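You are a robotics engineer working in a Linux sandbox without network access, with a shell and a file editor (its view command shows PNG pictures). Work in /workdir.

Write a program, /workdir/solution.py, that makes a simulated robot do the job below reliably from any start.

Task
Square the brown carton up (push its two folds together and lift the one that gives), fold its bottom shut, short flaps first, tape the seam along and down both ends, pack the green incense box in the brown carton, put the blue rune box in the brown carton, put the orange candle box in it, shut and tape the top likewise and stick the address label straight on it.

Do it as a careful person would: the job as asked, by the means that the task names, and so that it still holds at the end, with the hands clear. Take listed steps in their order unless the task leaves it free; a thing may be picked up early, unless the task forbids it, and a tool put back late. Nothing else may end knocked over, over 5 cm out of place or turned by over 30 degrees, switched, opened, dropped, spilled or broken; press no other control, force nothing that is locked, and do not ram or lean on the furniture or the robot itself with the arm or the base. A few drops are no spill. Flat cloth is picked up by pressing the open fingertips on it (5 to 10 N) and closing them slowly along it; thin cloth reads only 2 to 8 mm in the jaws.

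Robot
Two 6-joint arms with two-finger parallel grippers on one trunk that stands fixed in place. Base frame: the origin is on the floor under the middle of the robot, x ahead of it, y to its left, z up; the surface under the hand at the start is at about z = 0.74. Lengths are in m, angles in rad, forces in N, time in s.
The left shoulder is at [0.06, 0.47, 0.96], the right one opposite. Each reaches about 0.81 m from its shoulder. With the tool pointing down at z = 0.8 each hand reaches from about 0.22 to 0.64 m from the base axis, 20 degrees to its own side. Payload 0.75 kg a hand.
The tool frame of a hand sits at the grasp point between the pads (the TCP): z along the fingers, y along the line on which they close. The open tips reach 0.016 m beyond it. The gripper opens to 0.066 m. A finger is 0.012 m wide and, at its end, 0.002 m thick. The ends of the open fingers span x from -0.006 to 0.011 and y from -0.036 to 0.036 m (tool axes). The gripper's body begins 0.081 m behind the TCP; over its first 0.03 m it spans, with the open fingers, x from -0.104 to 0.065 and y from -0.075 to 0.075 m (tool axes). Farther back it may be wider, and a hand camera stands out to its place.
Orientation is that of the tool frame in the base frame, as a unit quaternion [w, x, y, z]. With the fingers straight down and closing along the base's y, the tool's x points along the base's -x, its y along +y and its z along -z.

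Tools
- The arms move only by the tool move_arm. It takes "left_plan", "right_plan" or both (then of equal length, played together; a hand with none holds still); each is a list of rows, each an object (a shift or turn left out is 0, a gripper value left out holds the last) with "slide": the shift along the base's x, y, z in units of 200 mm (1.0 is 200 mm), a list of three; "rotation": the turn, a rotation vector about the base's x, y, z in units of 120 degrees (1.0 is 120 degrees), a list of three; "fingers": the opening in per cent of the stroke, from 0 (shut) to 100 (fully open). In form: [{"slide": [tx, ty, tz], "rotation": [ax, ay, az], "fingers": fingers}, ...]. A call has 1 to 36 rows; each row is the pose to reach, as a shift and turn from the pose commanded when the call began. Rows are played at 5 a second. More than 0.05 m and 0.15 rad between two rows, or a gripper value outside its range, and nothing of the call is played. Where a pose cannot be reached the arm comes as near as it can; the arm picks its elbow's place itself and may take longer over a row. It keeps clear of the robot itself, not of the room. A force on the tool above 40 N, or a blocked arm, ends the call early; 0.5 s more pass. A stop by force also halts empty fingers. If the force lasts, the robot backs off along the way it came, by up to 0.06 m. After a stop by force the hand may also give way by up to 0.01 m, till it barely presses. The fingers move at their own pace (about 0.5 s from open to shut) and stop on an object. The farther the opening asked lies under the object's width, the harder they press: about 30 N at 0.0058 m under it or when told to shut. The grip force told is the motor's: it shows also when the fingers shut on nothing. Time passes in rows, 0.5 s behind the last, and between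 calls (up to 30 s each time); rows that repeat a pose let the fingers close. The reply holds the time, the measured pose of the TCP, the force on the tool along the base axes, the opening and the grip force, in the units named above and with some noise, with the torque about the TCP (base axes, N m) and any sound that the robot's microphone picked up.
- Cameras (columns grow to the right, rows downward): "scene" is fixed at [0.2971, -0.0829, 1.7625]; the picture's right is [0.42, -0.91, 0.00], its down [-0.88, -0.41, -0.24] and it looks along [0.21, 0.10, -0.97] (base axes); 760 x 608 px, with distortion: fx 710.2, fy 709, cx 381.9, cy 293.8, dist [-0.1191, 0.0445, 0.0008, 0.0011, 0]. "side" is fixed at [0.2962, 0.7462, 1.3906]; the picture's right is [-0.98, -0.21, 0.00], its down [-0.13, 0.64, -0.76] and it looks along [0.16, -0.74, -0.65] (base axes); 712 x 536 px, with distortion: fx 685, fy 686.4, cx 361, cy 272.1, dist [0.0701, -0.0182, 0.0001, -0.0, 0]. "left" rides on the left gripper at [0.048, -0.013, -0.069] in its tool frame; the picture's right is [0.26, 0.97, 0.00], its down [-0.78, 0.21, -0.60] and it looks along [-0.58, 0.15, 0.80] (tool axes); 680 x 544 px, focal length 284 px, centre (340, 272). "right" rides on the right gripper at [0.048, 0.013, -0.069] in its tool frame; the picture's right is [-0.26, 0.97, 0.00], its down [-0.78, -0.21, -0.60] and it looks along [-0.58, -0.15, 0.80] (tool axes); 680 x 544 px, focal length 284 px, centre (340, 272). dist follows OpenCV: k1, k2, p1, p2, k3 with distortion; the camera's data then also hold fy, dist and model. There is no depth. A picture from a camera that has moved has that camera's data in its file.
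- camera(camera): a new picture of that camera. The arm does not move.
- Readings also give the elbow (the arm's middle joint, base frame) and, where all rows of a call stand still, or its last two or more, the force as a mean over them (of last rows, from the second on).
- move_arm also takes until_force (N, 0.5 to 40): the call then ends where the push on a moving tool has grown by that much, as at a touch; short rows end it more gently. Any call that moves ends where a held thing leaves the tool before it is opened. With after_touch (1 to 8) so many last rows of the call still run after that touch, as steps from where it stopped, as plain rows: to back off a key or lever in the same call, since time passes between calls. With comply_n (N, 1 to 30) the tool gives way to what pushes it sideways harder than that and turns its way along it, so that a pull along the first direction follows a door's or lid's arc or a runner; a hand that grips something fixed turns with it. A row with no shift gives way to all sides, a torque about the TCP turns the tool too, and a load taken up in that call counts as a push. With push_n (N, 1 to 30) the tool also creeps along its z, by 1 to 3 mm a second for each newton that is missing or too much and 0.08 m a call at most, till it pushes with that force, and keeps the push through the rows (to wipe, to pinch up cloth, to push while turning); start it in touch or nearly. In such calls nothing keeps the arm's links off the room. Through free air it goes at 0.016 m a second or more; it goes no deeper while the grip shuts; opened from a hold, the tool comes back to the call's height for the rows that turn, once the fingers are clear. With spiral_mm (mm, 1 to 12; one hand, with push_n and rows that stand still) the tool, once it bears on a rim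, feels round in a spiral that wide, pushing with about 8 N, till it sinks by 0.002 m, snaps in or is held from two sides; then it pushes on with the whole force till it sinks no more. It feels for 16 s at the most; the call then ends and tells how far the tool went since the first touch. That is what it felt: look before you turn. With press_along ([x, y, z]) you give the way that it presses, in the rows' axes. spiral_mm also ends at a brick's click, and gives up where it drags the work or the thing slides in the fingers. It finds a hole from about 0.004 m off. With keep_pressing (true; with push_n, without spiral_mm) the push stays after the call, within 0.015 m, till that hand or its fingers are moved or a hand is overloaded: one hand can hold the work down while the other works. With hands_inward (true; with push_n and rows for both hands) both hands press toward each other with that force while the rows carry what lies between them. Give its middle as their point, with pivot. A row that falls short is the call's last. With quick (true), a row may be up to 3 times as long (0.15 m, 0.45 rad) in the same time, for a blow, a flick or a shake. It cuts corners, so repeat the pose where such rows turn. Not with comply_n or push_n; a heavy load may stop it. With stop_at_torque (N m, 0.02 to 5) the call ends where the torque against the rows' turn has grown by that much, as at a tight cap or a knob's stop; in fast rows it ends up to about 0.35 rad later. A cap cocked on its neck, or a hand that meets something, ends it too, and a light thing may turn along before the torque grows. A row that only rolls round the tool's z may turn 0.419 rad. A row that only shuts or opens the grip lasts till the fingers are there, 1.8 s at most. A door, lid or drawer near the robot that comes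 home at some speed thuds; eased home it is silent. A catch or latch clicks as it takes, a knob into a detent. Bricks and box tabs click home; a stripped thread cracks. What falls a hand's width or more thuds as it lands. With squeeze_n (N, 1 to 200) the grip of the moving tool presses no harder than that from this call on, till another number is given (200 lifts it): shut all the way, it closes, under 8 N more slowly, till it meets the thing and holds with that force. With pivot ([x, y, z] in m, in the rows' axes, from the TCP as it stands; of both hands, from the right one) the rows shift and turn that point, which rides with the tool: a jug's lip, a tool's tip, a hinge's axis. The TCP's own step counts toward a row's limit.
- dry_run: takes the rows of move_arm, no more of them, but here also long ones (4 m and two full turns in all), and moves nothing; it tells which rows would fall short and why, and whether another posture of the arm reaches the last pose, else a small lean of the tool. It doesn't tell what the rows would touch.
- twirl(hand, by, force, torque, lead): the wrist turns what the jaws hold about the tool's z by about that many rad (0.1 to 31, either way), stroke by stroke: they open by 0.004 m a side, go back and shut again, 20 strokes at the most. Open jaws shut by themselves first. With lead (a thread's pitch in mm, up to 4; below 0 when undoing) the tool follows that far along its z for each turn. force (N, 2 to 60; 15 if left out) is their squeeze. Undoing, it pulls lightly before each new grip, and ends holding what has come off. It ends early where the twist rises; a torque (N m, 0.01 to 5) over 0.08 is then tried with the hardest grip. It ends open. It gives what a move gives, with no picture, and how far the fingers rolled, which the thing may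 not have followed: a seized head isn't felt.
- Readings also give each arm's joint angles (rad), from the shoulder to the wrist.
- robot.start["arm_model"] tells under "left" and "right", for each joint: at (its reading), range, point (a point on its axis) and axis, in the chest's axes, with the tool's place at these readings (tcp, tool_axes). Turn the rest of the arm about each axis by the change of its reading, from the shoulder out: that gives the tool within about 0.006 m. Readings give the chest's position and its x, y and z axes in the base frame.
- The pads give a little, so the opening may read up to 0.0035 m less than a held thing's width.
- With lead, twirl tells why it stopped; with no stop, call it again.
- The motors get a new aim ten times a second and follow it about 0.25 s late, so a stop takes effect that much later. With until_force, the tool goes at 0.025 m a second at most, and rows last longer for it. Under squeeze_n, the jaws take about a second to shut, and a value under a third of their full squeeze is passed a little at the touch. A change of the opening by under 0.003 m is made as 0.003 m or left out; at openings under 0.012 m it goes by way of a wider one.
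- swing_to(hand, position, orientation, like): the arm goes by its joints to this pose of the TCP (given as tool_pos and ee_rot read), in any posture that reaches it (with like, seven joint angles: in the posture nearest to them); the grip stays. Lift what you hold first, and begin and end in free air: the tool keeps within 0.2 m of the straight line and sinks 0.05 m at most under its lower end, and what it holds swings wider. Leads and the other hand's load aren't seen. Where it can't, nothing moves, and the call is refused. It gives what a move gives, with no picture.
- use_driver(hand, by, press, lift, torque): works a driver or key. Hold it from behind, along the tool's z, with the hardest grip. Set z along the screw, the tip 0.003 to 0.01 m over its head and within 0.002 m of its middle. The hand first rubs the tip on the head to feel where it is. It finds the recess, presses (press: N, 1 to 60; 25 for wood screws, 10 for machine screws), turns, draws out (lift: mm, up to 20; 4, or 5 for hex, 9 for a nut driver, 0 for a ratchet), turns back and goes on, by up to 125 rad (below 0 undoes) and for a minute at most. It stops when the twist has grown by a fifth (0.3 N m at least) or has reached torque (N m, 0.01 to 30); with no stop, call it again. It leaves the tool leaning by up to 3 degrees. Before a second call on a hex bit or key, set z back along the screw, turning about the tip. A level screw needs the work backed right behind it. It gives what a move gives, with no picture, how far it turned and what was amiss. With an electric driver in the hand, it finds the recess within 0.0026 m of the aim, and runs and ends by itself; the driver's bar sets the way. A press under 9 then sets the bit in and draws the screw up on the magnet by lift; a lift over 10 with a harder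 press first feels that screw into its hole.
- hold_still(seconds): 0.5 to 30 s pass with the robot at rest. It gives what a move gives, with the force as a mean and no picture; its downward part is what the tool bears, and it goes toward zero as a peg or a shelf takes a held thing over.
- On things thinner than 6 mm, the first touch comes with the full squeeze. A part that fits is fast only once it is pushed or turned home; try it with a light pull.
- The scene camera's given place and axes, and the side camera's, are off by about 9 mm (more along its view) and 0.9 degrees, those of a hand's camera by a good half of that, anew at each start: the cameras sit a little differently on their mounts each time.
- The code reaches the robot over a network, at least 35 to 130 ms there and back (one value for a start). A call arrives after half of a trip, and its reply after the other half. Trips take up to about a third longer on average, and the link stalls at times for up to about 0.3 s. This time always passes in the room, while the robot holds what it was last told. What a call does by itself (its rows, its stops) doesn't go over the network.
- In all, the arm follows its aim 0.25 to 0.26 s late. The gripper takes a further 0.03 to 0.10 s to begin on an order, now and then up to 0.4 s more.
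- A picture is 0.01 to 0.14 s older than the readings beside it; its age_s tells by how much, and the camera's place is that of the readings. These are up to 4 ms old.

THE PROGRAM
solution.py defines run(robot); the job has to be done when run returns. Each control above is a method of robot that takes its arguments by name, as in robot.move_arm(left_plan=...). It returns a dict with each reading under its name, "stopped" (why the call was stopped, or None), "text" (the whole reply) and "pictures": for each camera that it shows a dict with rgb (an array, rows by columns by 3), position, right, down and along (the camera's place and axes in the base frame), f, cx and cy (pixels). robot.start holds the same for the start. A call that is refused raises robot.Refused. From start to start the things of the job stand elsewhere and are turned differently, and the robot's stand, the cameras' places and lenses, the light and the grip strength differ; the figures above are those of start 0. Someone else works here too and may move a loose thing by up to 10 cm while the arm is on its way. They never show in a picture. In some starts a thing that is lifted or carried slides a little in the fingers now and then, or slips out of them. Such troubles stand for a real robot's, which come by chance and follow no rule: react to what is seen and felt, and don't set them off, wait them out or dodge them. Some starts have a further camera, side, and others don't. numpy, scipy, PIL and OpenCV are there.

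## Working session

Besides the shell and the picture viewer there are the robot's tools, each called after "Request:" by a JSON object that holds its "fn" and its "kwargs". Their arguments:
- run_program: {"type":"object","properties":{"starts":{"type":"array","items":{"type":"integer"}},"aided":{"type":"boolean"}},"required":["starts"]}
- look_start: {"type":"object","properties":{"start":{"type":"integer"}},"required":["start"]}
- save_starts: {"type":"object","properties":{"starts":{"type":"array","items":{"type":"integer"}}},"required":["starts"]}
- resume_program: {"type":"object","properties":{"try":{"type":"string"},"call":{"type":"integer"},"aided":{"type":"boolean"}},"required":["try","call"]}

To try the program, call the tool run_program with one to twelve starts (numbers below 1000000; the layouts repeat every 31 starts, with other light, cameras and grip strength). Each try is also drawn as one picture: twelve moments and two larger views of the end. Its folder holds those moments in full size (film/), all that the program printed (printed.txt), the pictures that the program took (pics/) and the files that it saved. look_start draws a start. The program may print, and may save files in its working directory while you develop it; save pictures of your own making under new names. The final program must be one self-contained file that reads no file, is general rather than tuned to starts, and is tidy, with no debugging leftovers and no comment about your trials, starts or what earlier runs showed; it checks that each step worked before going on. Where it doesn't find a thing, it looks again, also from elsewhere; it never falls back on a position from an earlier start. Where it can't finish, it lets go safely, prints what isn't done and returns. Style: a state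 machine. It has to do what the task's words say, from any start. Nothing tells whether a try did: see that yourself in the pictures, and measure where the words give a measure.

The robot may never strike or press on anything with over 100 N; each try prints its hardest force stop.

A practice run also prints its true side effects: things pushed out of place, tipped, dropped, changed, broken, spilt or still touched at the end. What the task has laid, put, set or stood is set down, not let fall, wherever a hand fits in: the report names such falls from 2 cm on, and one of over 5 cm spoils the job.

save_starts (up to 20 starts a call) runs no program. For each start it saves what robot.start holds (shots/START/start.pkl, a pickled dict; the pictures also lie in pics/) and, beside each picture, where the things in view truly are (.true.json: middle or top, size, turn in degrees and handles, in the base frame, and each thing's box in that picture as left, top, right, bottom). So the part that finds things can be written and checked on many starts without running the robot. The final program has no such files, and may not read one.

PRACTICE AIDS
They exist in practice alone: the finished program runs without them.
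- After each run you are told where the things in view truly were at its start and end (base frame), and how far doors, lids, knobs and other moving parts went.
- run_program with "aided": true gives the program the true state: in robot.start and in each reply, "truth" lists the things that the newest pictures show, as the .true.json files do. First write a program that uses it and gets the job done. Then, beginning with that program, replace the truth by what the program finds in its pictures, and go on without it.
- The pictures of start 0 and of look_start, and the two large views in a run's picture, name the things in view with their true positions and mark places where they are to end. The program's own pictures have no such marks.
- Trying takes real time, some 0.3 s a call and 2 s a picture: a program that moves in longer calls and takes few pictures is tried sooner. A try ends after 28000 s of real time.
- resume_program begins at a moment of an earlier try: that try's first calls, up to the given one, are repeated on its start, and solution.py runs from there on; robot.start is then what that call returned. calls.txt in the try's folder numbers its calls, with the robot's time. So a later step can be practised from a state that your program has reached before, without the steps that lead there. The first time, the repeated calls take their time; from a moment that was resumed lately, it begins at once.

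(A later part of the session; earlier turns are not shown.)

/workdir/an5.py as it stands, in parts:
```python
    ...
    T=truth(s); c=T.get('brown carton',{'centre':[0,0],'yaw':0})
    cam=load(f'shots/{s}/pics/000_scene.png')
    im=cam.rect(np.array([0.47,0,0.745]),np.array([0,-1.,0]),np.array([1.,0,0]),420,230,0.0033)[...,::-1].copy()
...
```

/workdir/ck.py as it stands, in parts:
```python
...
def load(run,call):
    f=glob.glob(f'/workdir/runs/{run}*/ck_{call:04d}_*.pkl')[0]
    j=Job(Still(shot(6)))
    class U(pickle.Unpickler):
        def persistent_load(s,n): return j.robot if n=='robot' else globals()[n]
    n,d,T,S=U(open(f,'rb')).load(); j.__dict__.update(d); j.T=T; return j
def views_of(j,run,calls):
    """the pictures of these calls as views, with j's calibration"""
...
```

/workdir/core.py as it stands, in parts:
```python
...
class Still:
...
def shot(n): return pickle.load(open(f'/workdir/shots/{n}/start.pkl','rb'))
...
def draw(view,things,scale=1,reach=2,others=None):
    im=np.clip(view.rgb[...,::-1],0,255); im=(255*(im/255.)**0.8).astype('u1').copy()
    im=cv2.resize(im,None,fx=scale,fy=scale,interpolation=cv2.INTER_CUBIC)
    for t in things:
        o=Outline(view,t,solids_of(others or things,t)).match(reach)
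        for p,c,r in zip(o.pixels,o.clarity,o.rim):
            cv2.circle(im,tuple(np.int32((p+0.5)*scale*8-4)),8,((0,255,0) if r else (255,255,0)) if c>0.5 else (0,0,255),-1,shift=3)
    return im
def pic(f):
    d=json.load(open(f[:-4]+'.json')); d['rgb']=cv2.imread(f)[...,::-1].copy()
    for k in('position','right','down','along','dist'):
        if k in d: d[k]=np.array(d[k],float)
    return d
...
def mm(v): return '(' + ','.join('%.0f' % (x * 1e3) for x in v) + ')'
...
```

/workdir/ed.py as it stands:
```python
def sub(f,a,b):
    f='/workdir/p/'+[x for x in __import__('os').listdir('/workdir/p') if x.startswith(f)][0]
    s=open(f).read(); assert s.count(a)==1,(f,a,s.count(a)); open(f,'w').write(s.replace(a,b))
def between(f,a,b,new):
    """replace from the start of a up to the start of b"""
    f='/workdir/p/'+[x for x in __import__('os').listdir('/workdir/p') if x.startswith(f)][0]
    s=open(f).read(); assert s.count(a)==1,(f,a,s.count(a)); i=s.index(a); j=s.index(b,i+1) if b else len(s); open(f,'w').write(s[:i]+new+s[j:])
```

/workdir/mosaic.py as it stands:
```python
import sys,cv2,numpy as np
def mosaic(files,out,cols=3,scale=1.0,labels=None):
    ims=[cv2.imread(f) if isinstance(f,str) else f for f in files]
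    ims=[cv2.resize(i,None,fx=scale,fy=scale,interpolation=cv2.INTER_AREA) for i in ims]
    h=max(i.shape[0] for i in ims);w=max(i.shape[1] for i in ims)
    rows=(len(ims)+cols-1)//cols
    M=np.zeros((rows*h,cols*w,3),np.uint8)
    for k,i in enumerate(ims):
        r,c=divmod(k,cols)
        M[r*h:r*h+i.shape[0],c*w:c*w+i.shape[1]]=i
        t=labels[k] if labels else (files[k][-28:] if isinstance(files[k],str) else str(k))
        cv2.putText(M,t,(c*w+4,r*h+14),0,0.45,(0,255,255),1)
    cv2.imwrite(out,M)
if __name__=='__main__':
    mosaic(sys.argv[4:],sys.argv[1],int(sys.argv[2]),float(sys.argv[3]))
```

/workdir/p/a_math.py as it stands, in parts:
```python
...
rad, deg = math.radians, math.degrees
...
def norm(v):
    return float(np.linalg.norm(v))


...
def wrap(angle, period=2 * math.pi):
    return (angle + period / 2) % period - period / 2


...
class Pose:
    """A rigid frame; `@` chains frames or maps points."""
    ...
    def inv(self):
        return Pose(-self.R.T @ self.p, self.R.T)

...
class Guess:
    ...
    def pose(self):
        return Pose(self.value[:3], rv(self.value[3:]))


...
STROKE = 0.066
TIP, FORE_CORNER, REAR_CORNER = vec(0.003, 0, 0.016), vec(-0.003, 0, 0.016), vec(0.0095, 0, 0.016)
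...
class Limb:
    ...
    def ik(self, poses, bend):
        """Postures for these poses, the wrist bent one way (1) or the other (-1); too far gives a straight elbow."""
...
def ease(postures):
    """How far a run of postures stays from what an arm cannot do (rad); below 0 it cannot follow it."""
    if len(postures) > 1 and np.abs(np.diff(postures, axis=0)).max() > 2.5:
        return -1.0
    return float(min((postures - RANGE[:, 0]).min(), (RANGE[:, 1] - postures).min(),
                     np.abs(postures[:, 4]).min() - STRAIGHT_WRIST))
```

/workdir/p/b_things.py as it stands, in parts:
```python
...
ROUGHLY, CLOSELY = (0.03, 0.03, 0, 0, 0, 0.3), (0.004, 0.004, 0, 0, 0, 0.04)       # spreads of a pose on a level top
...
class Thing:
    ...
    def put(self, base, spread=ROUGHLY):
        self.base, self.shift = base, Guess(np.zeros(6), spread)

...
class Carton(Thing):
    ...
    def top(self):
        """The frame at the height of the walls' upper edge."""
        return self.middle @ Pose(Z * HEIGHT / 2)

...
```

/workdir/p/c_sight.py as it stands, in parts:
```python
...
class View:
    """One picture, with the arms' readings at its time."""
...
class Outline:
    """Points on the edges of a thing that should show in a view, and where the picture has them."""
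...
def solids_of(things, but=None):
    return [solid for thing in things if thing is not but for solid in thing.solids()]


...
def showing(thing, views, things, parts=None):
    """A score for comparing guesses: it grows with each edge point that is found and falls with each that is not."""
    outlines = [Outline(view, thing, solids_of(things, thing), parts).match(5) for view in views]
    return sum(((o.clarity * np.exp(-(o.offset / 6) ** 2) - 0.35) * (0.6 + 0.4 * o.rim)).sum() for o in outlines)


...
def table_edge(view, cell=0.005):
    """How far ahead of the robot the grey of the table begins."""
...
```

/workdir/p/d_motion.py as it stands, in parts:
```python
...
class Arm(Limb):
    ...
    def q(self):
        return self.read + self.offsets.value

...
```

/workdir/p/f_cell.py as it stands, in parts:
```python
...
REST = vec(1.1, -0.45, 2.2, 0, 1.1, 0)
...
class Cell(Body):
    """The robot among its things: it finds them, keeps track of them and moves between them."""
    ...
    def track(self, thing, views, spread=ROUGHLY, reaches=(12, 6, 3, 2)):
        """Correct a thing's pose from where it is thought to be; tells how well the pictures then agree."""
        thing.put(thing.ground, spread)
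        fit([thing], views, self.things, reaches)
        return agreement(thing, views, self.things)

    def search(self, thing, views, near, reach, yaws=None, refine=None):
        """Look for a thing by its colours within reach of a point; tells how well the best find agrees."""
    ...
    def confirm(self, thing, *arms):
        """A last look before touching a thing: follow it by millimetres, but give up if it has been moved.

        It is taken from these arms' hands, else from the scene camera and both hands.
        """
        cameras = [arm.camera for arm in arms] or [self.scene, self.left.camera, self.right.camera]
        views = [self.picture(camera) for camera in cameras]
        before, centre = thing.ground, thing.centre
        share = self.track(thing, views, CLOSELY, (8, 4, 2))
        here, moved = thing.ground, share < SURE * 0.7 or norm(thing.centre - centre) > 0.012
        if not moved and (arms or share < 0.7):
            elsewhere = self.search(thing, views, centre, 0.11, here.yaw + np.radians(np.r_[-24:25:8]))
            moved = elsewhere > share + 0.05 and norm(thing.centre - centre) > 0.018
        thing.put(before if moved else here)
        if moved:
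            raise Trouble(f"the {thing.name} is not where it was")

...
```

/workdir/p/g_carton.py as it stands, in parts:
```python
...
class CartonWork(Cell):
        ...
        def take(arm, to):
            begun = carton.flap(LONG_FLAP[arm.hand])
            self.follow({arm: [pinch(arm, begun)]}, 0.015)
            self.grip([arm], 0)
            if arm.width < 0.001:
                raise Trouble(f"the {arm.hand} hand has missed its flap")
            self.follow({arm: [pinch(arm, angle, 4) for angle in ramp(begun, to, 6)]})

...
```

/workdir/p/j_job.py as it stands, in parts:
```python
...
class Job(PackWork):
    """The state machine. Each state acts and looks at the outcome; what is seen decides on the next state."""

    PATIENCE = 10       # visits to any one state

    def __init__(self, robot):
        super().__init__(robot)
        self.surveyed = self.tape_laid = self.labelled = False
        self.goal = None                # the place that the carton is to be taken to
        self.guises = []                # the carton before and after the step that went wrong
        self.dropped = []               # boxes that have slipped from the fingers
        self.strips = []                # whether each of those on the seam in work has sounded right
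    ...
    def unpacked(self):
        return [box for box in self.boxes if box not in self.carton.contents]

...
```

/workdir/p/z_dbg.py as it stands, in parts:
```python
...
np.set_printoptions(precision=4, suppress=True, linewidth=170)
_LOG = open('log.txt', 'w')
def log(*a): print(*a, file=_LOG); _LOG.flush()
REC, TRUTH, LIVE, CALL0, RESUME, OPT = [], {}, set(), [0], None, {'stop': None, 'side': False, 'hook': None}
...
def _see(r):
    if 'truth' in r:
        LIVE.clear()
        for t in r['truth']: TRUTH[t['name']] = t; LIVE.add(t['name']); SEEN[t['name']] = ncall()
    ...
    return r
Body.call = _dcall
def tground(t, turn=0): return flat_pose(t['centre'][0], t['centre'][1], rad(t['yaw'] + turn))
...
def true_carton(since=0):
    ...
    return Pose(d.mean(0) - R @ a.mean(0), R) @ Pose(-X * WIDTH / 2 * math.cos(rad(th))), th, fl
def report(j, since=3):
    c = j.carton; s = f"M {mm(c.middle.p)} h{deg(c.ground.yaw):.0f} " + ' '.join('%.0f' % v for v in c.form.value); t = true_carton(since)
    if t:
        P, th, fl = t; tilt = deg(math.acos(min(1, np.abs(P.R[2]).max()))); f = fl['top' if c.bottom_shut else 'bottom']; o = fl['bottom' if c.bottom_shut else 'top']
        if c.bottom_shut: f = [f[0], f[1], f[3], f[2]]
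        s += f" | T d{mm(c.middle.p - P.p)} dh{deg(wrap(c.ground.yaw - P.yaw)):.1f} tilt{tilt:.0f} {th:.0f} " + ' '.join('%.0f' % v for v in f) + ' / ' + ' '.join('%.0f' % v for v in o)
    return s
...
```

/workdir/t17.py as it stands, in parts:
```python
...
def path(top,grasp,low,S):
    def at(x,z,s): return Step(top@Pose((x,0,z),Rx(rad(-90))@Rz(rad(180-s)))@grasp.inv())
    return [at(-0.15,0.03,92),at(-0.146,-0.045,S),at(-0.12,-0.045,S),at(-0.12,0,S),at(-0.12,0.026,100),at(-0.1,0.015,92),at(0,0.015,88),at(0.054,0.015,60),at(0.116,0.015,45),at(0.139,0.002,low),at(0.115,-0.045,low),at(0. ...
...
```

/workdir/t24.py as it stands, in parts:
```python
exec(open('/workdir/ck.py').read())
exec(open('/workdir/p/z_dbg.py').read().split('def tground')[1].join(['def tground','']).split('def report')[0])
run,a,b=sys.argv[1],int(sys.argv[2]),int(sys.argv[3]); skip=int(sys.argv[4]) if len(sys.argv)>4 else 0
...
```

View /tmp/m.png

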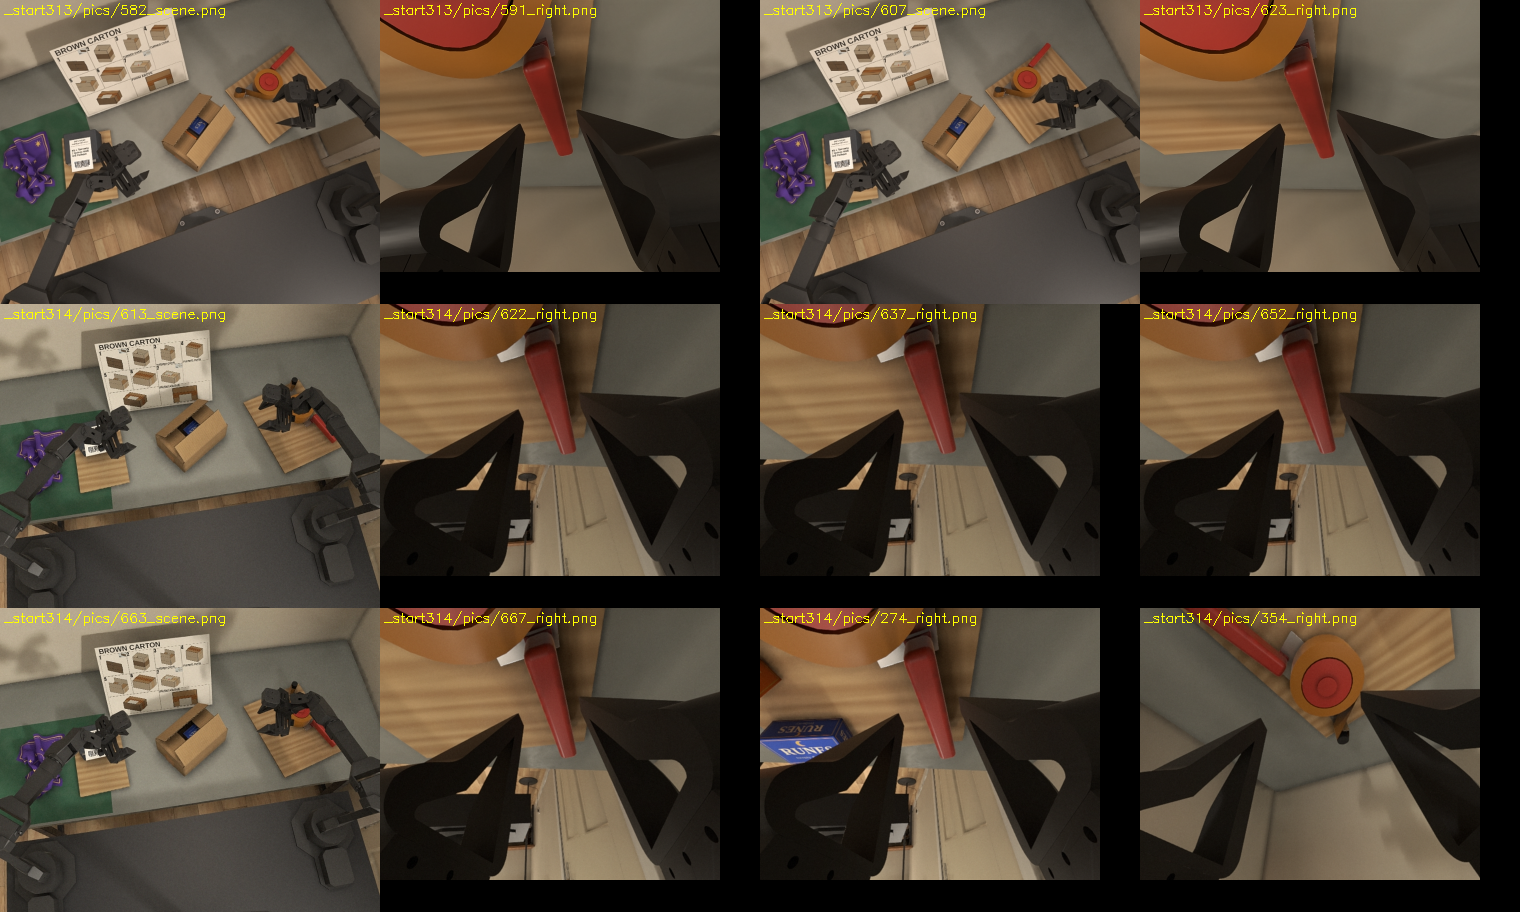

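```bash
cd /workdir; cat core.py ck.py off.py | cut -c1-220; ls runs/123_start241 | head -50 | tr '\n' ' '; cat runs/124_start314/pics/622_right.json | cut -c1-500
```

```text
"""offline loader of the program's parts"""
import glob,json,pickle,sys,os,time
for _f in sorted(glob.glob('/workdir/p/[a-y]_*.py')): exec(compile(open(_f).read(),_f,'exec'))
from mosaic import mosaic
np.set_printoptions(precision=4, suppress=True, linewidth=170)
class Still:
    class Refused(Exception): pass
    def __init__(s,start): s.start=start
def shot(n): return pickle.load(open(f'/workdir/shots/{n}/start.pkl','rb'))
def truth(s):
    th={}
    for f in glob.glob(f'/workdir/shots/{s}/pics/*.true.json'):
        for t in json.load(open(f))['things']: th[t['name']]=t
    return th
def draw(view,things,scale=1,reach=2,others=None):
    im=np.clip(view.rgb[...,::-1],0,255); im=(255*(im/255.)**0.8).astype('u1').copy()
    im=cv2.resize(im,None,fx=scale,fy=scale,interpolation=cv2.INTER_CUBIC)
    for t in things:
        o=Outline(view,t,solids_of(others or things,t)).match(reach)
        for p,c,r in zip(o.pixels,o.clarity,o.rim):
            cv2.circle(im,tuple(np.int32((p+0.5)*scale*8-4)),8,((0,255,0) if r else (255,255,0)) if c>0.5 else (0,0,255),-1,shift=3)
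    return im
def pic(f):
    d=json.load(open(f[:-4]+'.json')); d['rgb']=cv2.imread(f)[...,::-1].copy()
    for k in('position','right','down','along','dist'):
        if k in d: d[k]=np.array(d[k],float)
    return d
def replay(d,cls=None,upto=10**9):
    start,rec=pickle.load(open(d+'/rec.pkl','rb'))[:2]; start=dict(start,pictures={c:pic(f'{d}/pics/000_{c}.png') for c in('left','right','scene')})
    b=(cls or Cell)(Still(start)); views=[]; files=[f for f in sorted(glob.glob(d+'/pics/*.png'),key=lambda f:int(f.split('/')[-1].split('_')[0])) if '/000_' not in f]; T={t['name']:t for t in start.get('truth',[])}
    for i,(name,cam,r) in enumerate(rec[:upto]):
        if 'left_tool_pos' in r:
            for a in b.arms: a.take(r)
        if name=='camera':
            views.append(View({'scene':b.scene,'left':b.left.camera,'right':b.right.camera}[cam],pic(files[len(views)]),b.arms)); views[-1].call=i+1; views[-1].truth={t['name']:t for t in r.get('truth',[])}
        for t in r.get('truth',[]): T.setdefault(t['name'],t)
    return b,views,T
def tground(t,turn=0): return flat_pose(t['centre'][0],t['centre'][1],rad(t['yaw']+turn))
DATA=['runs/063_start6']+sorted(glob.glob('runs/064_*'))
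def log(*a): pass
def mm(v): return '(' + ','.join('%.0f' % (x * 1e3) for x in v) + ')'
def st(a): return ''
"""load a checkpoint offline"""
exec(open('/workdir/core.py').read())
import io,__main__
def load(run,call):
    f=glob.glob(f'/workdir/runs/{run}*/ck_{call:04d}_*.pkl')[0]
    j=Job(Still(shot(6)))
    class U(pickle.Unpickler):
        def persistent_load(s,n): return j.robot if n=='robot' else globals()[n]
    n,d,T,S=U(open(f,'rb')).load(); j.__dict__.update(d); j.T=T; return j
def views_of(j,run,calls):
    """the pictures of these calls as views, with j's calibration"""
    d=glob.glob(f'/workdir/runs/{run}*')[0]; start,rec=pickle.load(open(d+'/rec.pkl','rb')); out=[]
    files=[f for f in sorted(glob.glob(d+'/pics/*.png'),key=lambda f:int(f.split('/')[-1].split('_')[0])) if '/000_' not in f]
    base=min(int(os.path.basename(f)[3:7]) for f in glob.glob(d+'/ck_*.pkl')); n=sum(r[0]=='camera' and bool(r[2]) for r in rec); files=files[len(files)-n:]; k=0
    if 'left_tool_pos' in start:
        for a in j.arms: a.take(start)
    for i,(name,cam,r) in enumerate(rec[:max(calls)-base]):
        if 'left_tool_pos' in r:
            for a in j.arms: a.take(r)
        if name=='camera' and r:
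            if base+i+1 in calls: v=View({'scene':j.scene,'side':Camera('side'),'left':j.left.camera,'right':j.right.camera}[cam],pic(files[k]),j.arms); v.truth={t['name']:t for t in r.get('truth',[])}; v.file=files[k]; 
            k+=1
    return out
"""offline feasibility: the job with ideal outcomes on the true layouts"""
exec(open('/workdir/core.py').read())
import traceback
def layout(n):
    f=f'/workdir/v/lay{n}.pkl'
    if not os.path.exists(f):
        s=shot(n); b=Cell(Still(s)); v=View(b.scene,s['pictures']['scene'],b.arms); e=table_edge(v); b.edge=e
        ok=b.search(b.leaflet,[v],(e+0.47,0),0.15,np.radians(np.r_[-36:37:6])); g=b.leaflet.ground
        T=truth(n); P={}
        for th in b.boxes+[b.feeder,b.gun,b.carton]+b.trays:
            if TNAME.get(th.name,th.name) in T: th.put(true_ground(th,T))
            else:
                sh=b.search(th,[v],*(((b.feeder,b.gun)[b.trays.index(th)].centre,0.13) if th in b.trays else ((0.5,0),0.7))); print(n,'perceived',th.name,round(sh,2))
                if th is b.carton: b.orient_flat_carton(v)
            b.things.append(th); P[th.name]=(*th.ground.p[:2],th.ground.yaw)
        pickle.dump((e,g.p[0],g.p[1],g.yaw,ok,P,{k:x for k,x in s.items() if k!='pictures'}),open(f,'wb'))
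    return pickle.load(open(f,'rb'))
TURN={'brown carton':180,'label feeder':90}; TNAME={'label feeder':'address label','tape gun':'red tape gun'}
def true_ground(th,T):
    g=tground(T[TNAME.get(th.name,th.name)],TURN.get(th.name,0))
    return g@Pose((0.141,-0.05,0)) if th.name=='tape gun' else g
START=shot(6)
class Ideal(Job):
    def __init__(s,n):
        s.lay=layout(n); super().__init__(Still(dict(s.lay[6],pictures=START['pictures']))); s.notes=[]; s.info=[]
        for a in s.arms: a.camera.mount=MOUNT[a.hand]
    def sync(s,opening=None,arms=()):
        for a in s.arms: a.read=a.goal.copy()
        for a in arms:
            if opening is not None: a.width=max(opening,0.0035) if opening==0 else opening
    def swing(s,a,q,h=0): a.command(q); s.sync()
    def play(s,plans,opening=None,**k):
        for a,p in plans.items(): a.command(*p[-1])
        s.sync(opening,plans)
    def take(s,arm,thing,grasp,least): super().take(arm,thing,grasp,0); arm.width=least+0.007
    def feel(s,steps,h,p): return {a:0. for a in steps}
    def picture(s,c): return None
    def confirm(s,*a): pass
    def regrasp(s,*a): return 1
    def look_at_tape(s):
        s.watch(); return True,True
    def listen(s): return 'rip'
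    def taping_ways(s,g):
        w=super().taping_ways(g); s.tw=(mm(s.footing.p[:2]),round(deg(s.footing.yaw)),[(x.option,round(x.ease,2),round(x.room*1e3)) for x in w.values()]); return w
    def tape(s): r=super().tape(); s.info.append(s.tw); return r
    def pass_through(s,a,ps,opening=None):
        if a.thing is s.gun:
            ends=[a.goal]+ps; R=a.fk(np.vstack([np.linspace(x,y,12) for x,y in zip(ends,ends[1:])])).R
            s.info.append('%.2f/%d'%(np.abs((np.cross(R@a.load[1],Z)*R[...,1]).sum(-1)).max()*5.9,len(ps)))
        super().pass_through(a,ps,opening)
    def spot(s,t): return s.visit(s.arm_for(t),t.centre)
    def track(s,*a): return 1
    def label_on_feeder(s,v): return True
    def locate(s,*a,**k): return 1
    def watch(s,**angles):
        s.carton.expect(**angles); s.carton.expect(); n=[len(s.glance(a,s.carton.middle.p+Z*0.03,0.38,-75,38)) for a in s.arms if not a.thing]
        if 0 in n: s.notes.append('noview')
    def survey(s):
        e,x,y,yaw,ok,T,_=s.lay; s.edge=e; s.leaflet.put(flat_pose(x,y,yaw)); s.things=[s.leaflet]
        for th in s.boxes+[s.feeder,s.gun,s.carton]+s.trays: th.put(flat_pose(*T[th.name])); s.things.append(th)
    def plan(s,*a,**k):
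        w=super().plan(*a,**k); s.ws.append((a[0].hand[0],w.option,round(w.ease,2),round(w.room*1e3))); return w
_bw=best_way; WHY=[]
def best_way(arm,make,options,room,*a,**k):
    w=_bw(arm,make,options,room,*a,**k)
    if w is None: WHY[:]=[arm,make,options,room]
    return w
_cl=clearance; LAST=[]
def clearance(*a): LAST[:]=a; return _cl(*a)
def culprit():
    (m,r),solids,touch_,other=(list(LAST)+[(),None])[:4] if len(LAST)==2 else (list(LAST)+[None])[:4]; best=(9,)
    for sol,f in [(x,0) for x in solids]+[(x,FINGERTIPS) for x in touch_]:
        d=(sol.distance(m)-r); d[:,:f]=9; i,k=np.unravel_index(d.argmin(),d.shape)
        if d[i,k]<best[0]: best=(d[i,k],f'ball {k-28} vs {sol.colour} {sol.pose.p.round(2)} {d[i,k]*1e3:.0f}')
    return best[1]
def why(n=4):
    arm,make,options,room=WHY; out=[]
    for o in options:
        st=make(*o); poses=[x.pose for x in st[:1]+filled(st,[3]*len(st))]
        for b in(1,-1):
            q=arm.ik(poses,b); m=np.c_[q-RANGE[:,0],RANGE[:,1]-q,np.abs(q[:,4])-STRAIGHT_WRIST]; i,k=np.unravel_index(m.argmin(),m.shape); e=ease(q); r=room(q) if e>-0.3 else np.array([-1.])
            out.append((min(e,0.05)+min(r.min(),0.005)*10,f'   {o} bend {b} ease {e:.2f} at {i/3:.1f}/{len(st)} {"lo hi st".split()[k//6]}{k%6} room {r.min()*1e3:.0f} at {r.argmin()/3:.1f} '+(culprit() if e>-0.3 else '')
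    for x in sorted(out,reverse=True)[:n]: print(x[1])
_gw=Job.gun_way
def gun_way(s,*a):
    w=_gw(s,*a); s.gw=('gun',w.option,round(w.ease,2),round(w.room*1e3)); s.ws.append(s.gw); return w
Job.gun_way=gun_way
_b=Cell(Still(START)); MOUNT={a.hand:a.camera.mount for a in _b.arms}
def go(n,verbose=False,upto=None,job=None):
    j=job or Ideal(n); j.ws=[]; seq=[]; t0=time.process_time(); st=None
    try:
        for i in range(40):
            st=j.due()
            if st is State.DONE or (upto and upto(j,st)): break
            j.ws=[]; j.visits[st]+=1; WHY.clear(); t=time.process_time(); j.do(st); seq.append(st.name)
            if verbose: print(st.name,'%.1fs'%(time.process_time()-t),j.ws[-4:],j.notes); j.notes=[]
    except Trouble as e:
        tb=traceback.extract_tb(e.__traceback__); print(n,'FAIL',len(seq),st.name,e,[f.name+':'+str(f.lineno) for f in tb[2:]][-4:]); WHY and why(4 if verbose else 1); return j
    if not upto: print(n,st.name,len(seq),'%.0fs'%(time.process_time()-t0),set(j.notes))
    return j
if __name__=='__main__':
    ns=[int(x) for x in sys.argv[1:]]
    for n in ns: go(n,len(ns)==1)
calls.txt ck_0000_SURVEY.pkl ck_0058_LINE_UP.pkl ck_0072_SQUARE.pkl ck_0100_STAND.pkl ck_0122_TRUE_UP.pkl ck_0144_BEND.pkl ck_0158_SHORT_FLAPS.pkl ck_0171_LONG_FLAPS.pkl ck_0210_CREASE.pkl ck_0223_TURN.pkl ck_0238_TAKE_GUN.pkl ck_0253_TAPE.pkl ck_0316_INSPECT_TAPE.pkl ck_0319_PUT_GUN.pkl ck_0335_TURN.pkl ck_0350_TIP_OVER.pkl ck_0366_STAND.pkl ck_0392_SPREAD.pkl ck_0406_SPREAD.pkl ck_0418_PICK.pkl ck_0429_STOW.pkl ck_0448_PICK.pkl ck_0461_STOW.pkl ck_0478_PICK.pkl ck_0486_RECOVER.pkl ck_0495_PICK.pkl ck_0513_STOW.pkl ck_0530_SHORT_FLAPS.pkl ck_0544_LONG_FLAPS.pkl ck_0586_CREASE.pkl ck_0600_TURN.pkl ck_0615_TAKE_GUN.pkl ck_0633_TAPE.pkl ck_0698_INSPECT_TAPE.pkl ck_0701_PUT_GUN.pkl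 ck_0717_TURN.pkl ck_0734_PEEL.pkl ck_0746_STICK.pkl ck_0768_INSPECT_LABEL.pkl ck_0777_END.pkl film film.png log.txt pics printed.txt rec.pkl solution.py {"position": [0.5296, -0.569, 0.8903], "right": [0.2809, -0.9537, 0.1072], "down": [-0.6312, -0.0995, 0.7691], "along": [-0.7229, -0.2838, -0.63], "f": 283.6, "cx": 340.0, "cy": 272.0, "age_s": 0.021}
```

```bash
cd /workdir; export OMP_NUM_THREADS=1 OPENBLAS_NUM_THREADS=1; cat > t66.py <<'E'
exec(open('ck.py').read())
import re
def cases(pattern,state):
    for d in sorted(glob.glob('runs/'+pattern)):
        if not os.path.exists(d+'/rec.pkl'): continue
        cks=sorted((int(os.path.basename(f)[3:7]),os.path.basename(f)[8:-4]) for f in glob.glob(d+'/ck_*.pkl'))
        for (a,s),(b,nxt) in zip(cks,cks[1:]):
            if s==state: yield os.path.basename(d),a,b,nxt
if __name__=='__main__':
  state=sys.argv[2]; out=[]
  for run,a,b,nxt in cases(sys.argv[1],state):
    j=load(run,a); vs=views_of(j,run,range(a+1,b+1))
    th={'TAKE_GUN':j.gun,'PEEL':j.feeder}.get(state) or j.unpacked[0]
    hand=[v for v in vs if v.camera.arm]
    if len(hand)<2: continue
    s0=j.track(th,hand[-2:-1],CLOSELY,(8,4,2)); views=hand[-1:]
    centre=th.centre; share=j.track(th,views,CLOSELY,(8,4,2)); here=th.ground; d=norm(th.centre-centre)
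    n=Outline(views[0],th,solids_of(j.things,th)).rim.sum()
    e=j.search(th,views,centre,0.11,here.yaw+np.radians(np.r_[-24:25:8])); d2=norm(th.centre-centre)
    print(f'{run[-3:]}:{a} {s0:.2f} {share:.2f}/{d*1e3:.0f} n{n} e{e:.2f}/{d2*1e3:.0f}{"!" if nxt=="RECOVER" else ""}',end=' | ')
E
python3 t66.py '12[13]_*' TAKE_GUN
```

```text
234:264 0.87 0.81/0 n79 e0.83/1 | 234:710 0.87 0.85/2 n78 e0.85/2 | 237:210 0.82 0.87/2 n81 e0.85/2 | 237:577 0.80 0.83/1 n60 e0.83/1 | 239:269 0.87 0.90/2 n71 e0.88/3 | 239:619 0.87 0.86/2 n69 e0.86/2 | 240:210 0.85 0.93/3 n77 e0.92/3 | 240:561 0.84 0.95/3 n79 e0.96/3 | 242:205 0.82 0.85/2 n57 e0.83/2 | 242:572 0.83 0.85/1 n67 e0.84/1 | 243:261 0.88 0.92/1 n72 e0.92/2 | 243:596 0.88 0.91/1 n74 e0.91/1 | 244:220 0.86 0.88/0 n66 e0.88/0 | 244:577 0.89 0.87/1 n66 e0.87/1 | 241:238 0.87 0.81/2 n61 e0.81/2 | 241:615 0.89 0.83/3 n69 e0.84/4 | 245:348 0.85 0.89/2 n62 e0.88/2 | 245:749 0.84 0.87/1 n62 e0.87/1 | 246:234 0.83 0.87/0 n69 e0.87/1 | 246:580 0.83 0.89/1 n64 e0.91/1 | 247:213 0.82 0.96/1 n85 e0.96/1 | 247:568 0.81 0.97/0 n85 e0.97/0 | 257:209 0.89 0.87/2 n60 e0.88/2 | 257:574 0.88 0.86/1 n58 e0.86/1 | 258:232 0.92 0.93/1 n67 e0.94/2 | 258:567 0.92 0.93/2 n66 e0.94/2 | 264:239 0.90 0.96/1 n89 e0.96/1 | 264:596 0.90 0.88/1 n58 e0.88/1 | 
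```

```bash
cd /workdir; export OMP_NUM_THREADS=1 OPENBLAS_NUM_THREADS=1; cat > un.py <<'E'
"""views from the pictures of an unaided run (readings by inverse kinematics)"""
exec(open('/workdir/ck.py').read())
def blank(run):
    d=glob.glob(f'/workdir/runs/{run}*')[0]; j=Job(Still(shot(6))); j.dir=d; return j
def uview(j,name,width=STROKE,bend=None):
    p=pic(f'{j.dir}/pics/{name}.png'); cam=name.split('_')[1]
    for a in j.arms: a.read=REST.copy(); a.width=STROKE
    if cam!='scene':
        a=getattr(j,cam); u,_,v=np.linalg.svd(np.column_stack([p['right'],p['down'],p['along']])); tool=Pose(p['position'],u@v)@MOUNT[cam].inv()
        qs=[a.told.ik([tool],b)[0] for b in ((bend,) if bend else (1,-1))]; a.read=max(qs,key=lambda q:ease(q[None])-0.01*abs(q[3])); a.width=width
    return View(j.scene if cam=='scene' else a.camera,p,j.arms)
_b=Cell(Still(shot(6))); MOUNT={a.hand:a.camera.mount for a in _b.arms}
E
cat > t67.py <<'E'
exec(open('un.py').read())
j=blank('124_start314'); v=uview(j,'000_scene'); j.edge=table_edge(v); g=j.gun
print(j.search(g,[v],(0.5,0),0.7)); j.things=[g]; print(j.search(j.trays[1],[v],g.centre,0.13)); j.things.append(j.trays[1]); G=g.ground; ims=[]
for n in ('274','622','637','652','667'):
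    v=uview(j,n+'_right',0.04); g.put(G); j.track(g,[v],(0.02,0.02,0.01,0.03,0.03,0.1),(40,24,12,8,4,2)); c=g.centre
    share=j.track(g,[v],CLOSELY,(8,4,2)); here=g.ground; ims.append(draw(v,[g],others=j.things))
    e=j.search(g,[v],c,0.11,here.yaw+np.radians(np.r_[-24:25:8])); print(n,round(share,2),round(e,2),mm(g.centre-c),Outline(v,g,[]).rim.sum()); ims.append(draw(v,[g],others=j.things))
mosaic(ims[2:6],'/tmp/m.png',4,0.55)
E
python3 t67.py
```

```text
0.587541054550053
0.0
274 0.75 0.78 (1,1,2) 61
622 0.32 0.8 (86,54,1) 24
637 0.73 0.72 (1,1,2) 60
652 0.37 0.8 (79,48,1) 24
667 0.74 0.74 (1,0,2) 60
```

View /tmp/m.png

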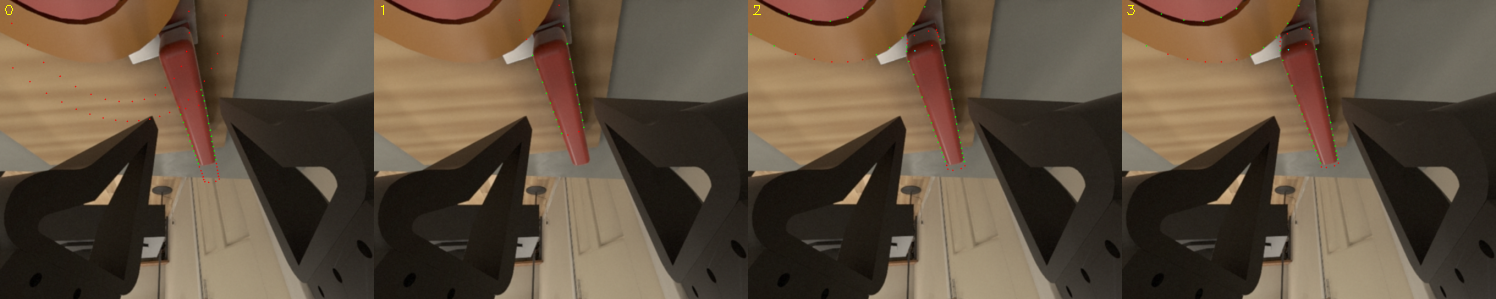

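```bash
cd /workdir; export OMP_NUM_THREADS=1 OPENBLAS_NUM_THREADS=1; cat > e1.py <<'E'
from ed import *
sub('f','''            elsewhere = self.search(thing, views, centre, 0.11, here.yaw + np.radians(np.r_[-24:25:8]))
            moved = elsewhere > share + 0.05 and norm(thing.centre - centre) > 0.018
''','''            evidence = showing(thing, views, self.things)
            elsewhere = self.search(thing, views, centre, 0.11, here.yaw + np.radians(np.r_[-24:25:8]))
            moved = (elsewhere > share + 0.05 and showing(thing, views, self.things) > evidence
                     and norm(thing.centre - centre) > 0.018)
''')
sub('j','PATIENCE = 10 ','PATIENCE = 15 ')
E
python3 e1.py; grep -h -E "LONG_FLAPS|CREASE" runs/123_start245/log.txt | cut -c1-210; cat > t68.py <<'E'
exec(open('ck.py').read())
exec(open('p/z_dbg.py').read().split("def report")[0].replace("_LOG = open('log.txt', 'w')","").replace("Body.call = _dcall",""))
def trace(run,a,b,show=True):
    d=glob.glob(f'runs/{run}*')[0]; start,rec=pickle.load(open(d+'/rec.pkl','rb')); j=load(run,a); base=min(int(os.path.basename(f)[3:7]) for f in glob.glob(d+'/ck_*.pkl')); out=[]; P0=None
    for i in range(a-base,b-base):
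        name,cam,r=rec[i]; REC[:]=rec[:i+1]; _see(r)
        if 'left_tool_pos' not in r: continue
        for x in j.arms: x.take(r)
        t=true_carton(0)
        if not t: continue
        P,th,fl=t; P0=P0 or P; f=fl['top' if j.carton.bottom_shut else 'bottom']; top=j.carton.top.inv()
        out.append((i+1+base,P.p-P0.p,deg(wrap(P.yaw-P0.yaw)),th,f))
        if show: print(i+1+base,mm(P.p-P0.p),'y%.0f sk%.0f'%(out[-1][2],th),' '.join('%.0f'%v for v in f),'L',mm(top@(j.left.pose@TIP)),'%.0f'%(j.left.width*1e3),'R',mm(top@(j.right.pose@TIP)),'%.0f'%(j.right.width*1e3))
    return out
if __name__=='__main__': trace(sys.argv[1],int(sys.argv[2]),int(sys.argv[3]))
E
```

```text
228 LONG_FLAPS TROUBLE #256 the left hand has missed its flap ['fold_long_flaps', 'take'] cf0.74 last0.74 M (435,-1,866) h92 90 87 87 65 1 | T d(9,-3,0) dh-13.2 tilt0 92 86 89 61 1 / 0 -1 2 5
279 LONG_FLAPS cf0.45 w0.93 M (416,2,866) h92 90 87 87 33 32 | T d(-3,-2,0) dh-0.3 tilt0 90 85 85 34 32 / 0 -1 1 6
321 CREASE cf0.99 w0.90 M (401,10,866) h98 90 87 87 42 45 | T d(-3,-2,0) dh0.3 tilt0 90 86 86 43 43 / 0 -1 1 6
681 LONG_FLAPS cf0.92 w0.93 M (417,-4,793) h90 90 87 87 24 24 | T d(-3,-2,0) dh0.1 tilt0 90 83 84 25 24 / 90 90 90 90
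720 CREASE cf0.98 w0.92 M (412,3,793) h98 90 87 87 44 46 | T d(-3,-2,1) dh0.4 tilt0 90 86 86 44 44 / 90 90 90 90
```

```bash
cd /workdir; export OMP_NUM_THREADS=1 OPENBLAS_NUM_THREADS=1; python3 t68.py 123_start245 228 256; cat > t69.py <<'E'
exec(open('t68.py').read().split("if __name__")[0]); exec(open('t66.py').read().split("if __name__")[0].split("\n",1)[1])
for run,a,b,nxt in cases(sys.argv[1],sys.argv[2]):
    o=trace(run,a,b,False); y=[x[2] for x in o]
    if o: print(f'{run[-3:]}:{a} y{min(y):.0f}/{max(y):.0f} d{max(norm(x[1]) for x in o)*1e3:.0f}',end=' | ')
E
python3 t69.py '12[13]_*' LONG_FLAPS; echo;  python3 t69.py '12[13]_*' CREASE
```

```text
229 (0,0,0) y0 sk87 53 52 1 -0 L (216,67,163) 66 R (-119,79,69) 40
230 (0,0,0) y0 sk87 53 52 1 -0 L (216,67,163) 66 R (-118,79,67) 40
231 (0,0,0) y0 sk87 53 52 1 -0 L (216,67,163) 66 R (-120,77,68) 40
232 (0,0,0) y0 sk87 53 52 1 -0 L (-32,-7,65) 66 R (-121,75,69) 40
233 (0,0,0) y0 sk87 53 52 1 -0 L (-33,-8,64) 66 R (-121,75,69) 40
237 (0,0,0) y0 sk87 53 52 1 -0 L (-33,-8,64) 66 R (-73,74,40) 40
238 (2,-0,0) y0 sk87 53 52 0 -0 L (-34,-8,65) 66 R (-72,73,40) 2
239 (3,0,-0) y-0 sk87 53 51 -0 -0 L (-34,-8,64) 66 R (-71,72,40) 2
240 (1,4,0) y0 sk89 67 52 -0 -0 L (-35,-7,16) 66 R (-70,73,40) 2
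241 (-2,9,0) y1 sk90 71 57 -0 -0 L (-32,-5,9) 65 R (-68,76,40) 2
242 (-1,10,-0) y1 sk91 72 57 -0 -0 L (-32,-6,8) 66 R (-68,75,40) 2
243 (-1,11,0) y1 sk92 72 56 -0 -0 L (-31,-8,9) 66 R (-68,75,40) 2
244 (-2,12,-0) y1 sk92 73 83 -1 -1 L (-25,-9,-9) 66 R (-69,75,40) 2
245 (8,18,-1) y9 sk92 74 86 17 -1 L (-20,-20,-11) 65 R (-67,44,39) 16
246 (9,15,2) y12 sk92 75 87 19 -1 L (55,-36,107) 66 R (-75,34,39) 13
247 (8,12,4) y16 sk92 76 88 22 -1 L (55,-36,108) 66 R (-78,25,43) 19
248 (-8,6,-0) y14 sk92 86 89 55 -1 L (214,-203,376) 40 R (-76,31,22) 4
249 (-9,6,-0) y14 sk92 86 89 56 -1 L (194,-204,370) 40 R (-76,31,21) 4
250 (-9,6,-0) y14 sk92 86 89 56 -1 L (177,-197,359) 40 R (-76,31,21) 4
251 (-9,6,-0) y14 sk92 86 89 58 -1 L (131,-80,65) 40 R (-76,32,20) 4
252 (-9,6,-0) y14 sk92 86 89 58 -1 L (125,-76,64) 40 R (-76,32,20) 4
253 (-10,6,-0) y13 sk92 86 89 59 -1 L (125,-75,66) 40 R (-76,32,19) 4
254 (-10,5,-0) y13 sk92 86 89 59 -1 L (125,-76,67) 40 R (-76,32,19) 4
255 (-11,5,-0) y13 sk92 86 89 60 4 L (83,-81,43) 40 R (-76,32,18) 4
256 (-11,5,-0) y13 sk92 86 89 61 1 L (77,-77,43) 0 R (-76,32,18) 4
234:188 y0/5 d14 | 234:641 y-0/2 d2 | 237:145 y-0/1 d9 | 237:512 y0/4 d4 | 239:201 y-0/1 d9 | 239:554 y-0/3 d4 | 240:147 y0/1 d9 | 240:494 y-0/5 d5 | 242:139 y-1/1 d6 | 242:503 y-0/2 d4 | 243:182 y-0/4 d13 | 243:532 y-0/2 d2 | 244:154 y-0/1 d10 | 244:512 y-0/2 d2 | 241:171 y-0/0 d6 | 241:544 y-0/3 d1 | 245:228 y0/16 d19 | 245:279 y-0/1 d7 | 245:681 y-0/3 d5 | 246:169 y-0/2 d12 | 246:512 y-0/1 d2 | 247:140 y0/5 d11 | 247:503 y-0/2 d4 | 257:142 y-0/4 d17 | 257:505 y-0/3 d4 | 258:165 y-0/1 d8 | 258:500 y-0/1 d1 | 264:170 y0/5 d11 | 264:514 y-0/3 d3 | 
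234:226 y0/10 d20 | 234:681 y-0/5 d8 | 237:182 y-0/10 d18 | 237:549 y0/6 d6 | 239:241 y-0/6 d18 | 239:592 y0/4 d7 | 240:181 y0/8 d15 | 240:532 y0/2 d4 | 242:176 y-0/4 d14 | 242:544 y0/3 d4 | 243:233 y0/7 d13 | 243:570 y0/3 d6 | 244:191 y0/6 d12 | 244:549 y0/3 d5 | 241:210 y0/1 d3 | 241:586 y0/4 d3 | 245:321 y0/5 d17 | 245:720 y0/7 d9 | 246:206 y0/10 d12 | 246:552 y0/3 d5 | 247:176 y0/11 d19 | 247:539 y0/3 d4 | 257:180 y-1/6 d25 | 257:547 y0/3 d5 | 258:203 y0/8 d11 | 258:539 y0/4 d6 | 264:210 y0/10 d16 | 264:553 y0/4 d5 | 264:567 y0/2 d3 | 
```

```bash
cd /workdir; export OMP_NUM_THREADS=1 OPENBLAS_NUM_THREADS=1; cat > t69.py <<'E'
exec(open('t68.py').read().split("if __name__")[0]); exec(open('t66.py').read().split("if __name__")[0].split("\n",1)[1])
for run,a,b,nxt in cases(sys.argv[1],sys.argv[2]):
    o=trace(run,a,b,False)
    k=[i for i,x in enumerate(o) if x[4][2]>o[0][4][2]+10]
    if k and not load(run,a).carton.bottom_shut:
        x=o[k[0]-1]; print(f'{run[-3:]}:{a} s%.0f,%.0f,sk%.0f h%.0f,%.0f d%s n%.0f y%.0f'%(*o[0][4][:2],o[0][3],*x[4][:2],mm(x[1][:2]),o[k[0]][4][2],o[k[0]][2]),end=' | ')
E
python3 t69.py '1[12][0-9]_*' LONG_FLAPS; echo; python3 t68.py 123_start241 171 196 | cut -c1-90
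```

```text
219:163 s64,63,sk88 h94,99 d(-0,5) n48 y0 | 226:147 s61,62,sk87 h89,94 d(-2,6) n48 y1 | 227:145 s64,63,sk87 h94,100 d(-0,5) n46 y0 | 228:139 s60,65,sk87 h88,93 d(-2,7) n47 y0 | 230:154 s63,62,sk87 h92,99 d(-2,5) n47 y1 | 231:182 s64,54,sk88 h91,97 d(-2,6) n46 y1 | 233:185 s62,62,sk88 h93,100 d(-1,5) n48 y1 | 234:188 s51,55,sk87 h78,93 d(-7,11) n46 y2 | 237:145 s64,62,sk87 h95,101 d(-2,5) n48 y-0 | 239:201 s64,61,sk87 h94,100 d(-2,4) n48 y0 | 240:147 s63,62,sk87 h92,98 d(0,6) n45 y1 | 242:139 s63,62,sk87 h92,97 d(-4,4) n47 y1 | 243:182 s52,66,sk87 h79,92 d(-7,11) n47 y2 | 244:154 s63,62,sk87 h92,98 d(-1,7) n48 y1 | 241:171 s64,62,sk87 h90,97 d(0,4) n47 y0 | 245:228 s53,52,sk87 h73,83 d(-2,11) n17 y9 | 245:279 s80,85,sk91 h91,94 d(-6,2) n49 y0 | 246:169 s60,64,sk87 h87,94 d(-4,8) n48 y1 | 247:140 s62,64,sk87 h92,98 d(-3,7) n48 y1 | 257:142 s64,63,sk87 h93,97 d(1,4) n47 y0 | 258:165 s63,62,sk88 h89,92 d(-0,5) n48 y1 | 264:170 s62,63,sk87 h91,96 d(-1,8) n48 y1 | 
172 (0,0,0) y0 sk87 64 62 -2 -1 L (218,64,161) 66 R (-123,73,65) 40
173 (0,0,0) y0 sk87 64 62 -2 -1 L (219,64,161) 66 R (-122,76,67) 40
174 (0,0,0) y0 sk87 64 62 -2 -1 L (219,64,161) 66 R (-120,77,69) 40
175 (0,0,0) y0 sk87 64 62 -2 -1 L (-28,-8,64) 66 R (-120,78,69) 40
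176 (0,0,0) y0 sk87 64 62 -2 -1 L (-30,-8,65) 66 R (-120,78,69) 40
177 (0,0,0) y0 sk87 64 62 -2 -1 L (-29,-6,64) 66 R (-120,78,69) 40
178 (0,0,0) y0 sk87 64 62 -2 -1 L (-27,-8,62) 66 R (-120,78,69) 40
182 (0,0,0) y0 sk87 64 62 -2 -1 L (-27,-8,63) 66 R (-73,76,42) 40
183 (1,-0,0) y0 sk87 64 62 -1 -1 L (-27,-8,63) 66 R (-73,75,43) 2
184 (1,-0,0) y-0 sk87 64 62 -0 -1 L (-27,-8,63) 66 R (-72,74,43) 2
185 (0,4,0) y0 sk89 79 62 -0 -1 L (-27,-10,13) 66 R (-72,75,43) 2
186 (0,4,-0) y0 sk89 82 64 -0 -1 L (-26,-9,8) 66 R (-71,74,43) 2
187 (0,4,-0) y0 sk89 82 64 -0 -1 L (-26,-10,8) 66 R (-71,74,43) 2
188 (0,4,0) y0 sk89 81 63 -0 -1 L (-27,-10,9) 66 R (-71,74,43) 2
189 (0,4,-0) y0 sk90 90 97 -0 -1 L (-25,-11,-19) 66 R (-71,74,43) 2
190 (0,5,-0) y0 sk90 90 97 47 -1 L (-25,-11,-19) 66 R (-72,44,29) 2
191 (0,5,0) y0 sk90 87 86 48 -1 L (50,-32,109) 66 R (-72,44,29) 2
192 (0,5,-0) y-0 sk90 88 88 63 -1 L (51,-32,109) 66 R (-72,38,20) 2
193 (1,5,-0) y-0 sk90 88 88 63 -1 L (207,-202,377) 40 R (-72,37,19) 2
194 (1,5,-0) y-0 sk90 88 88 63 -1 L (185,-203,372) 40 R (-72,37,19) 2
195 (1,5,-0) y-0 sk90 88 88 64 -1 L (170,-196,362) 40 R (-72,37,19) 2
196 (1,5,-0) y-0 sk90 88 88 64 -1 L (125,-81,68) 40 R (-72,37,19) 2
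```

```bash
cd /workdir; cat > al.py <<'E'
import sys,glob,os
d=glob.glob(f'runs/{sys.argv[1]}*')[0]; a,b=int(sys.argv[2]),int(sys.argv[3])
pics=sorted((int(os.path.basename(f).split('_')[0]),os.path.basename(f).split('_')[1][0]) for f in glob.glob(d+'/pics/*.png') if '/000_' not in f); k=0; t0=0; on=False
for l in open(d+'/calls.txt'):
    w=l.split(); s=w[3][0]+'%.1f'%(float(w[1])-t0); t0=float(w[1])
    if w[3]=='camera': s='[%d%s#%s]'%(*pics[k],w[0]); on=a<=pics[k][0]<=b; k+=1
    if on: print(s,end=' ')
print()
E
python3 al.py 124_start312 197 229;  python3 al.py 124_start312 255 292; python3 al.py 124_start312 675 705; P=runs/124_start312/pics; python3 mosaic.py /tmp/m.png 4 0.55 $P/255_scene.png $P/256_left.png $P/292_scene.png $P/289_left.png
```

```text
[197s#173] [198l#174] [199r#175] m1.7 m1.3 m1.0 m1.2 m0.9 m0.8 m0.8 m1.7 m2.5 m3.7 m1.2 m5.3 s1.2 s1.0 m4.4 m0.8 m0.9 m0.8 m1.4 m1.3 m2.2 m1.1 m2.0 m1.9 [226l#200] m3.5 [228r#202] [229s#203] m19.8 m1.9 m1.0 m0.8 m1.1 
[255s#228] [256l#229] [257r#230] m1.7 m1.3 m1.4 m1.3 m0.8 m0.8 m0.9 m1.6 m2.5 m3.6 m1.2 m5.5 s1.2 s1.0 m4.5 m0.8 m0.8 m0.9 m1.4 m1.3 m5.6 m1.1 m2.0 s0.9 m1.0 m2.1 m1.5 s1.4 m2.0 [289l#260] m3.6 [291r#262] [292s#263] m10.4 m1.9 m0.8 
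[675s#641] [676l#642] [677r#643] m1.7 m1.2 m3.2 m1.2 m0.9 m0.8 m0.8 m1.7 m3.0 m3.7 m1.2 m5.0 s1.2 s1.0 m5.7 m0.8 m0.8 m1.5 m1.2 m7.1 m2.5 m1.1 m1.3 m4.1 [702l#668] m1.9 [704r#670] [705s#671] m4.5 m1.9 m0.8 m0.8 m1.1 
```

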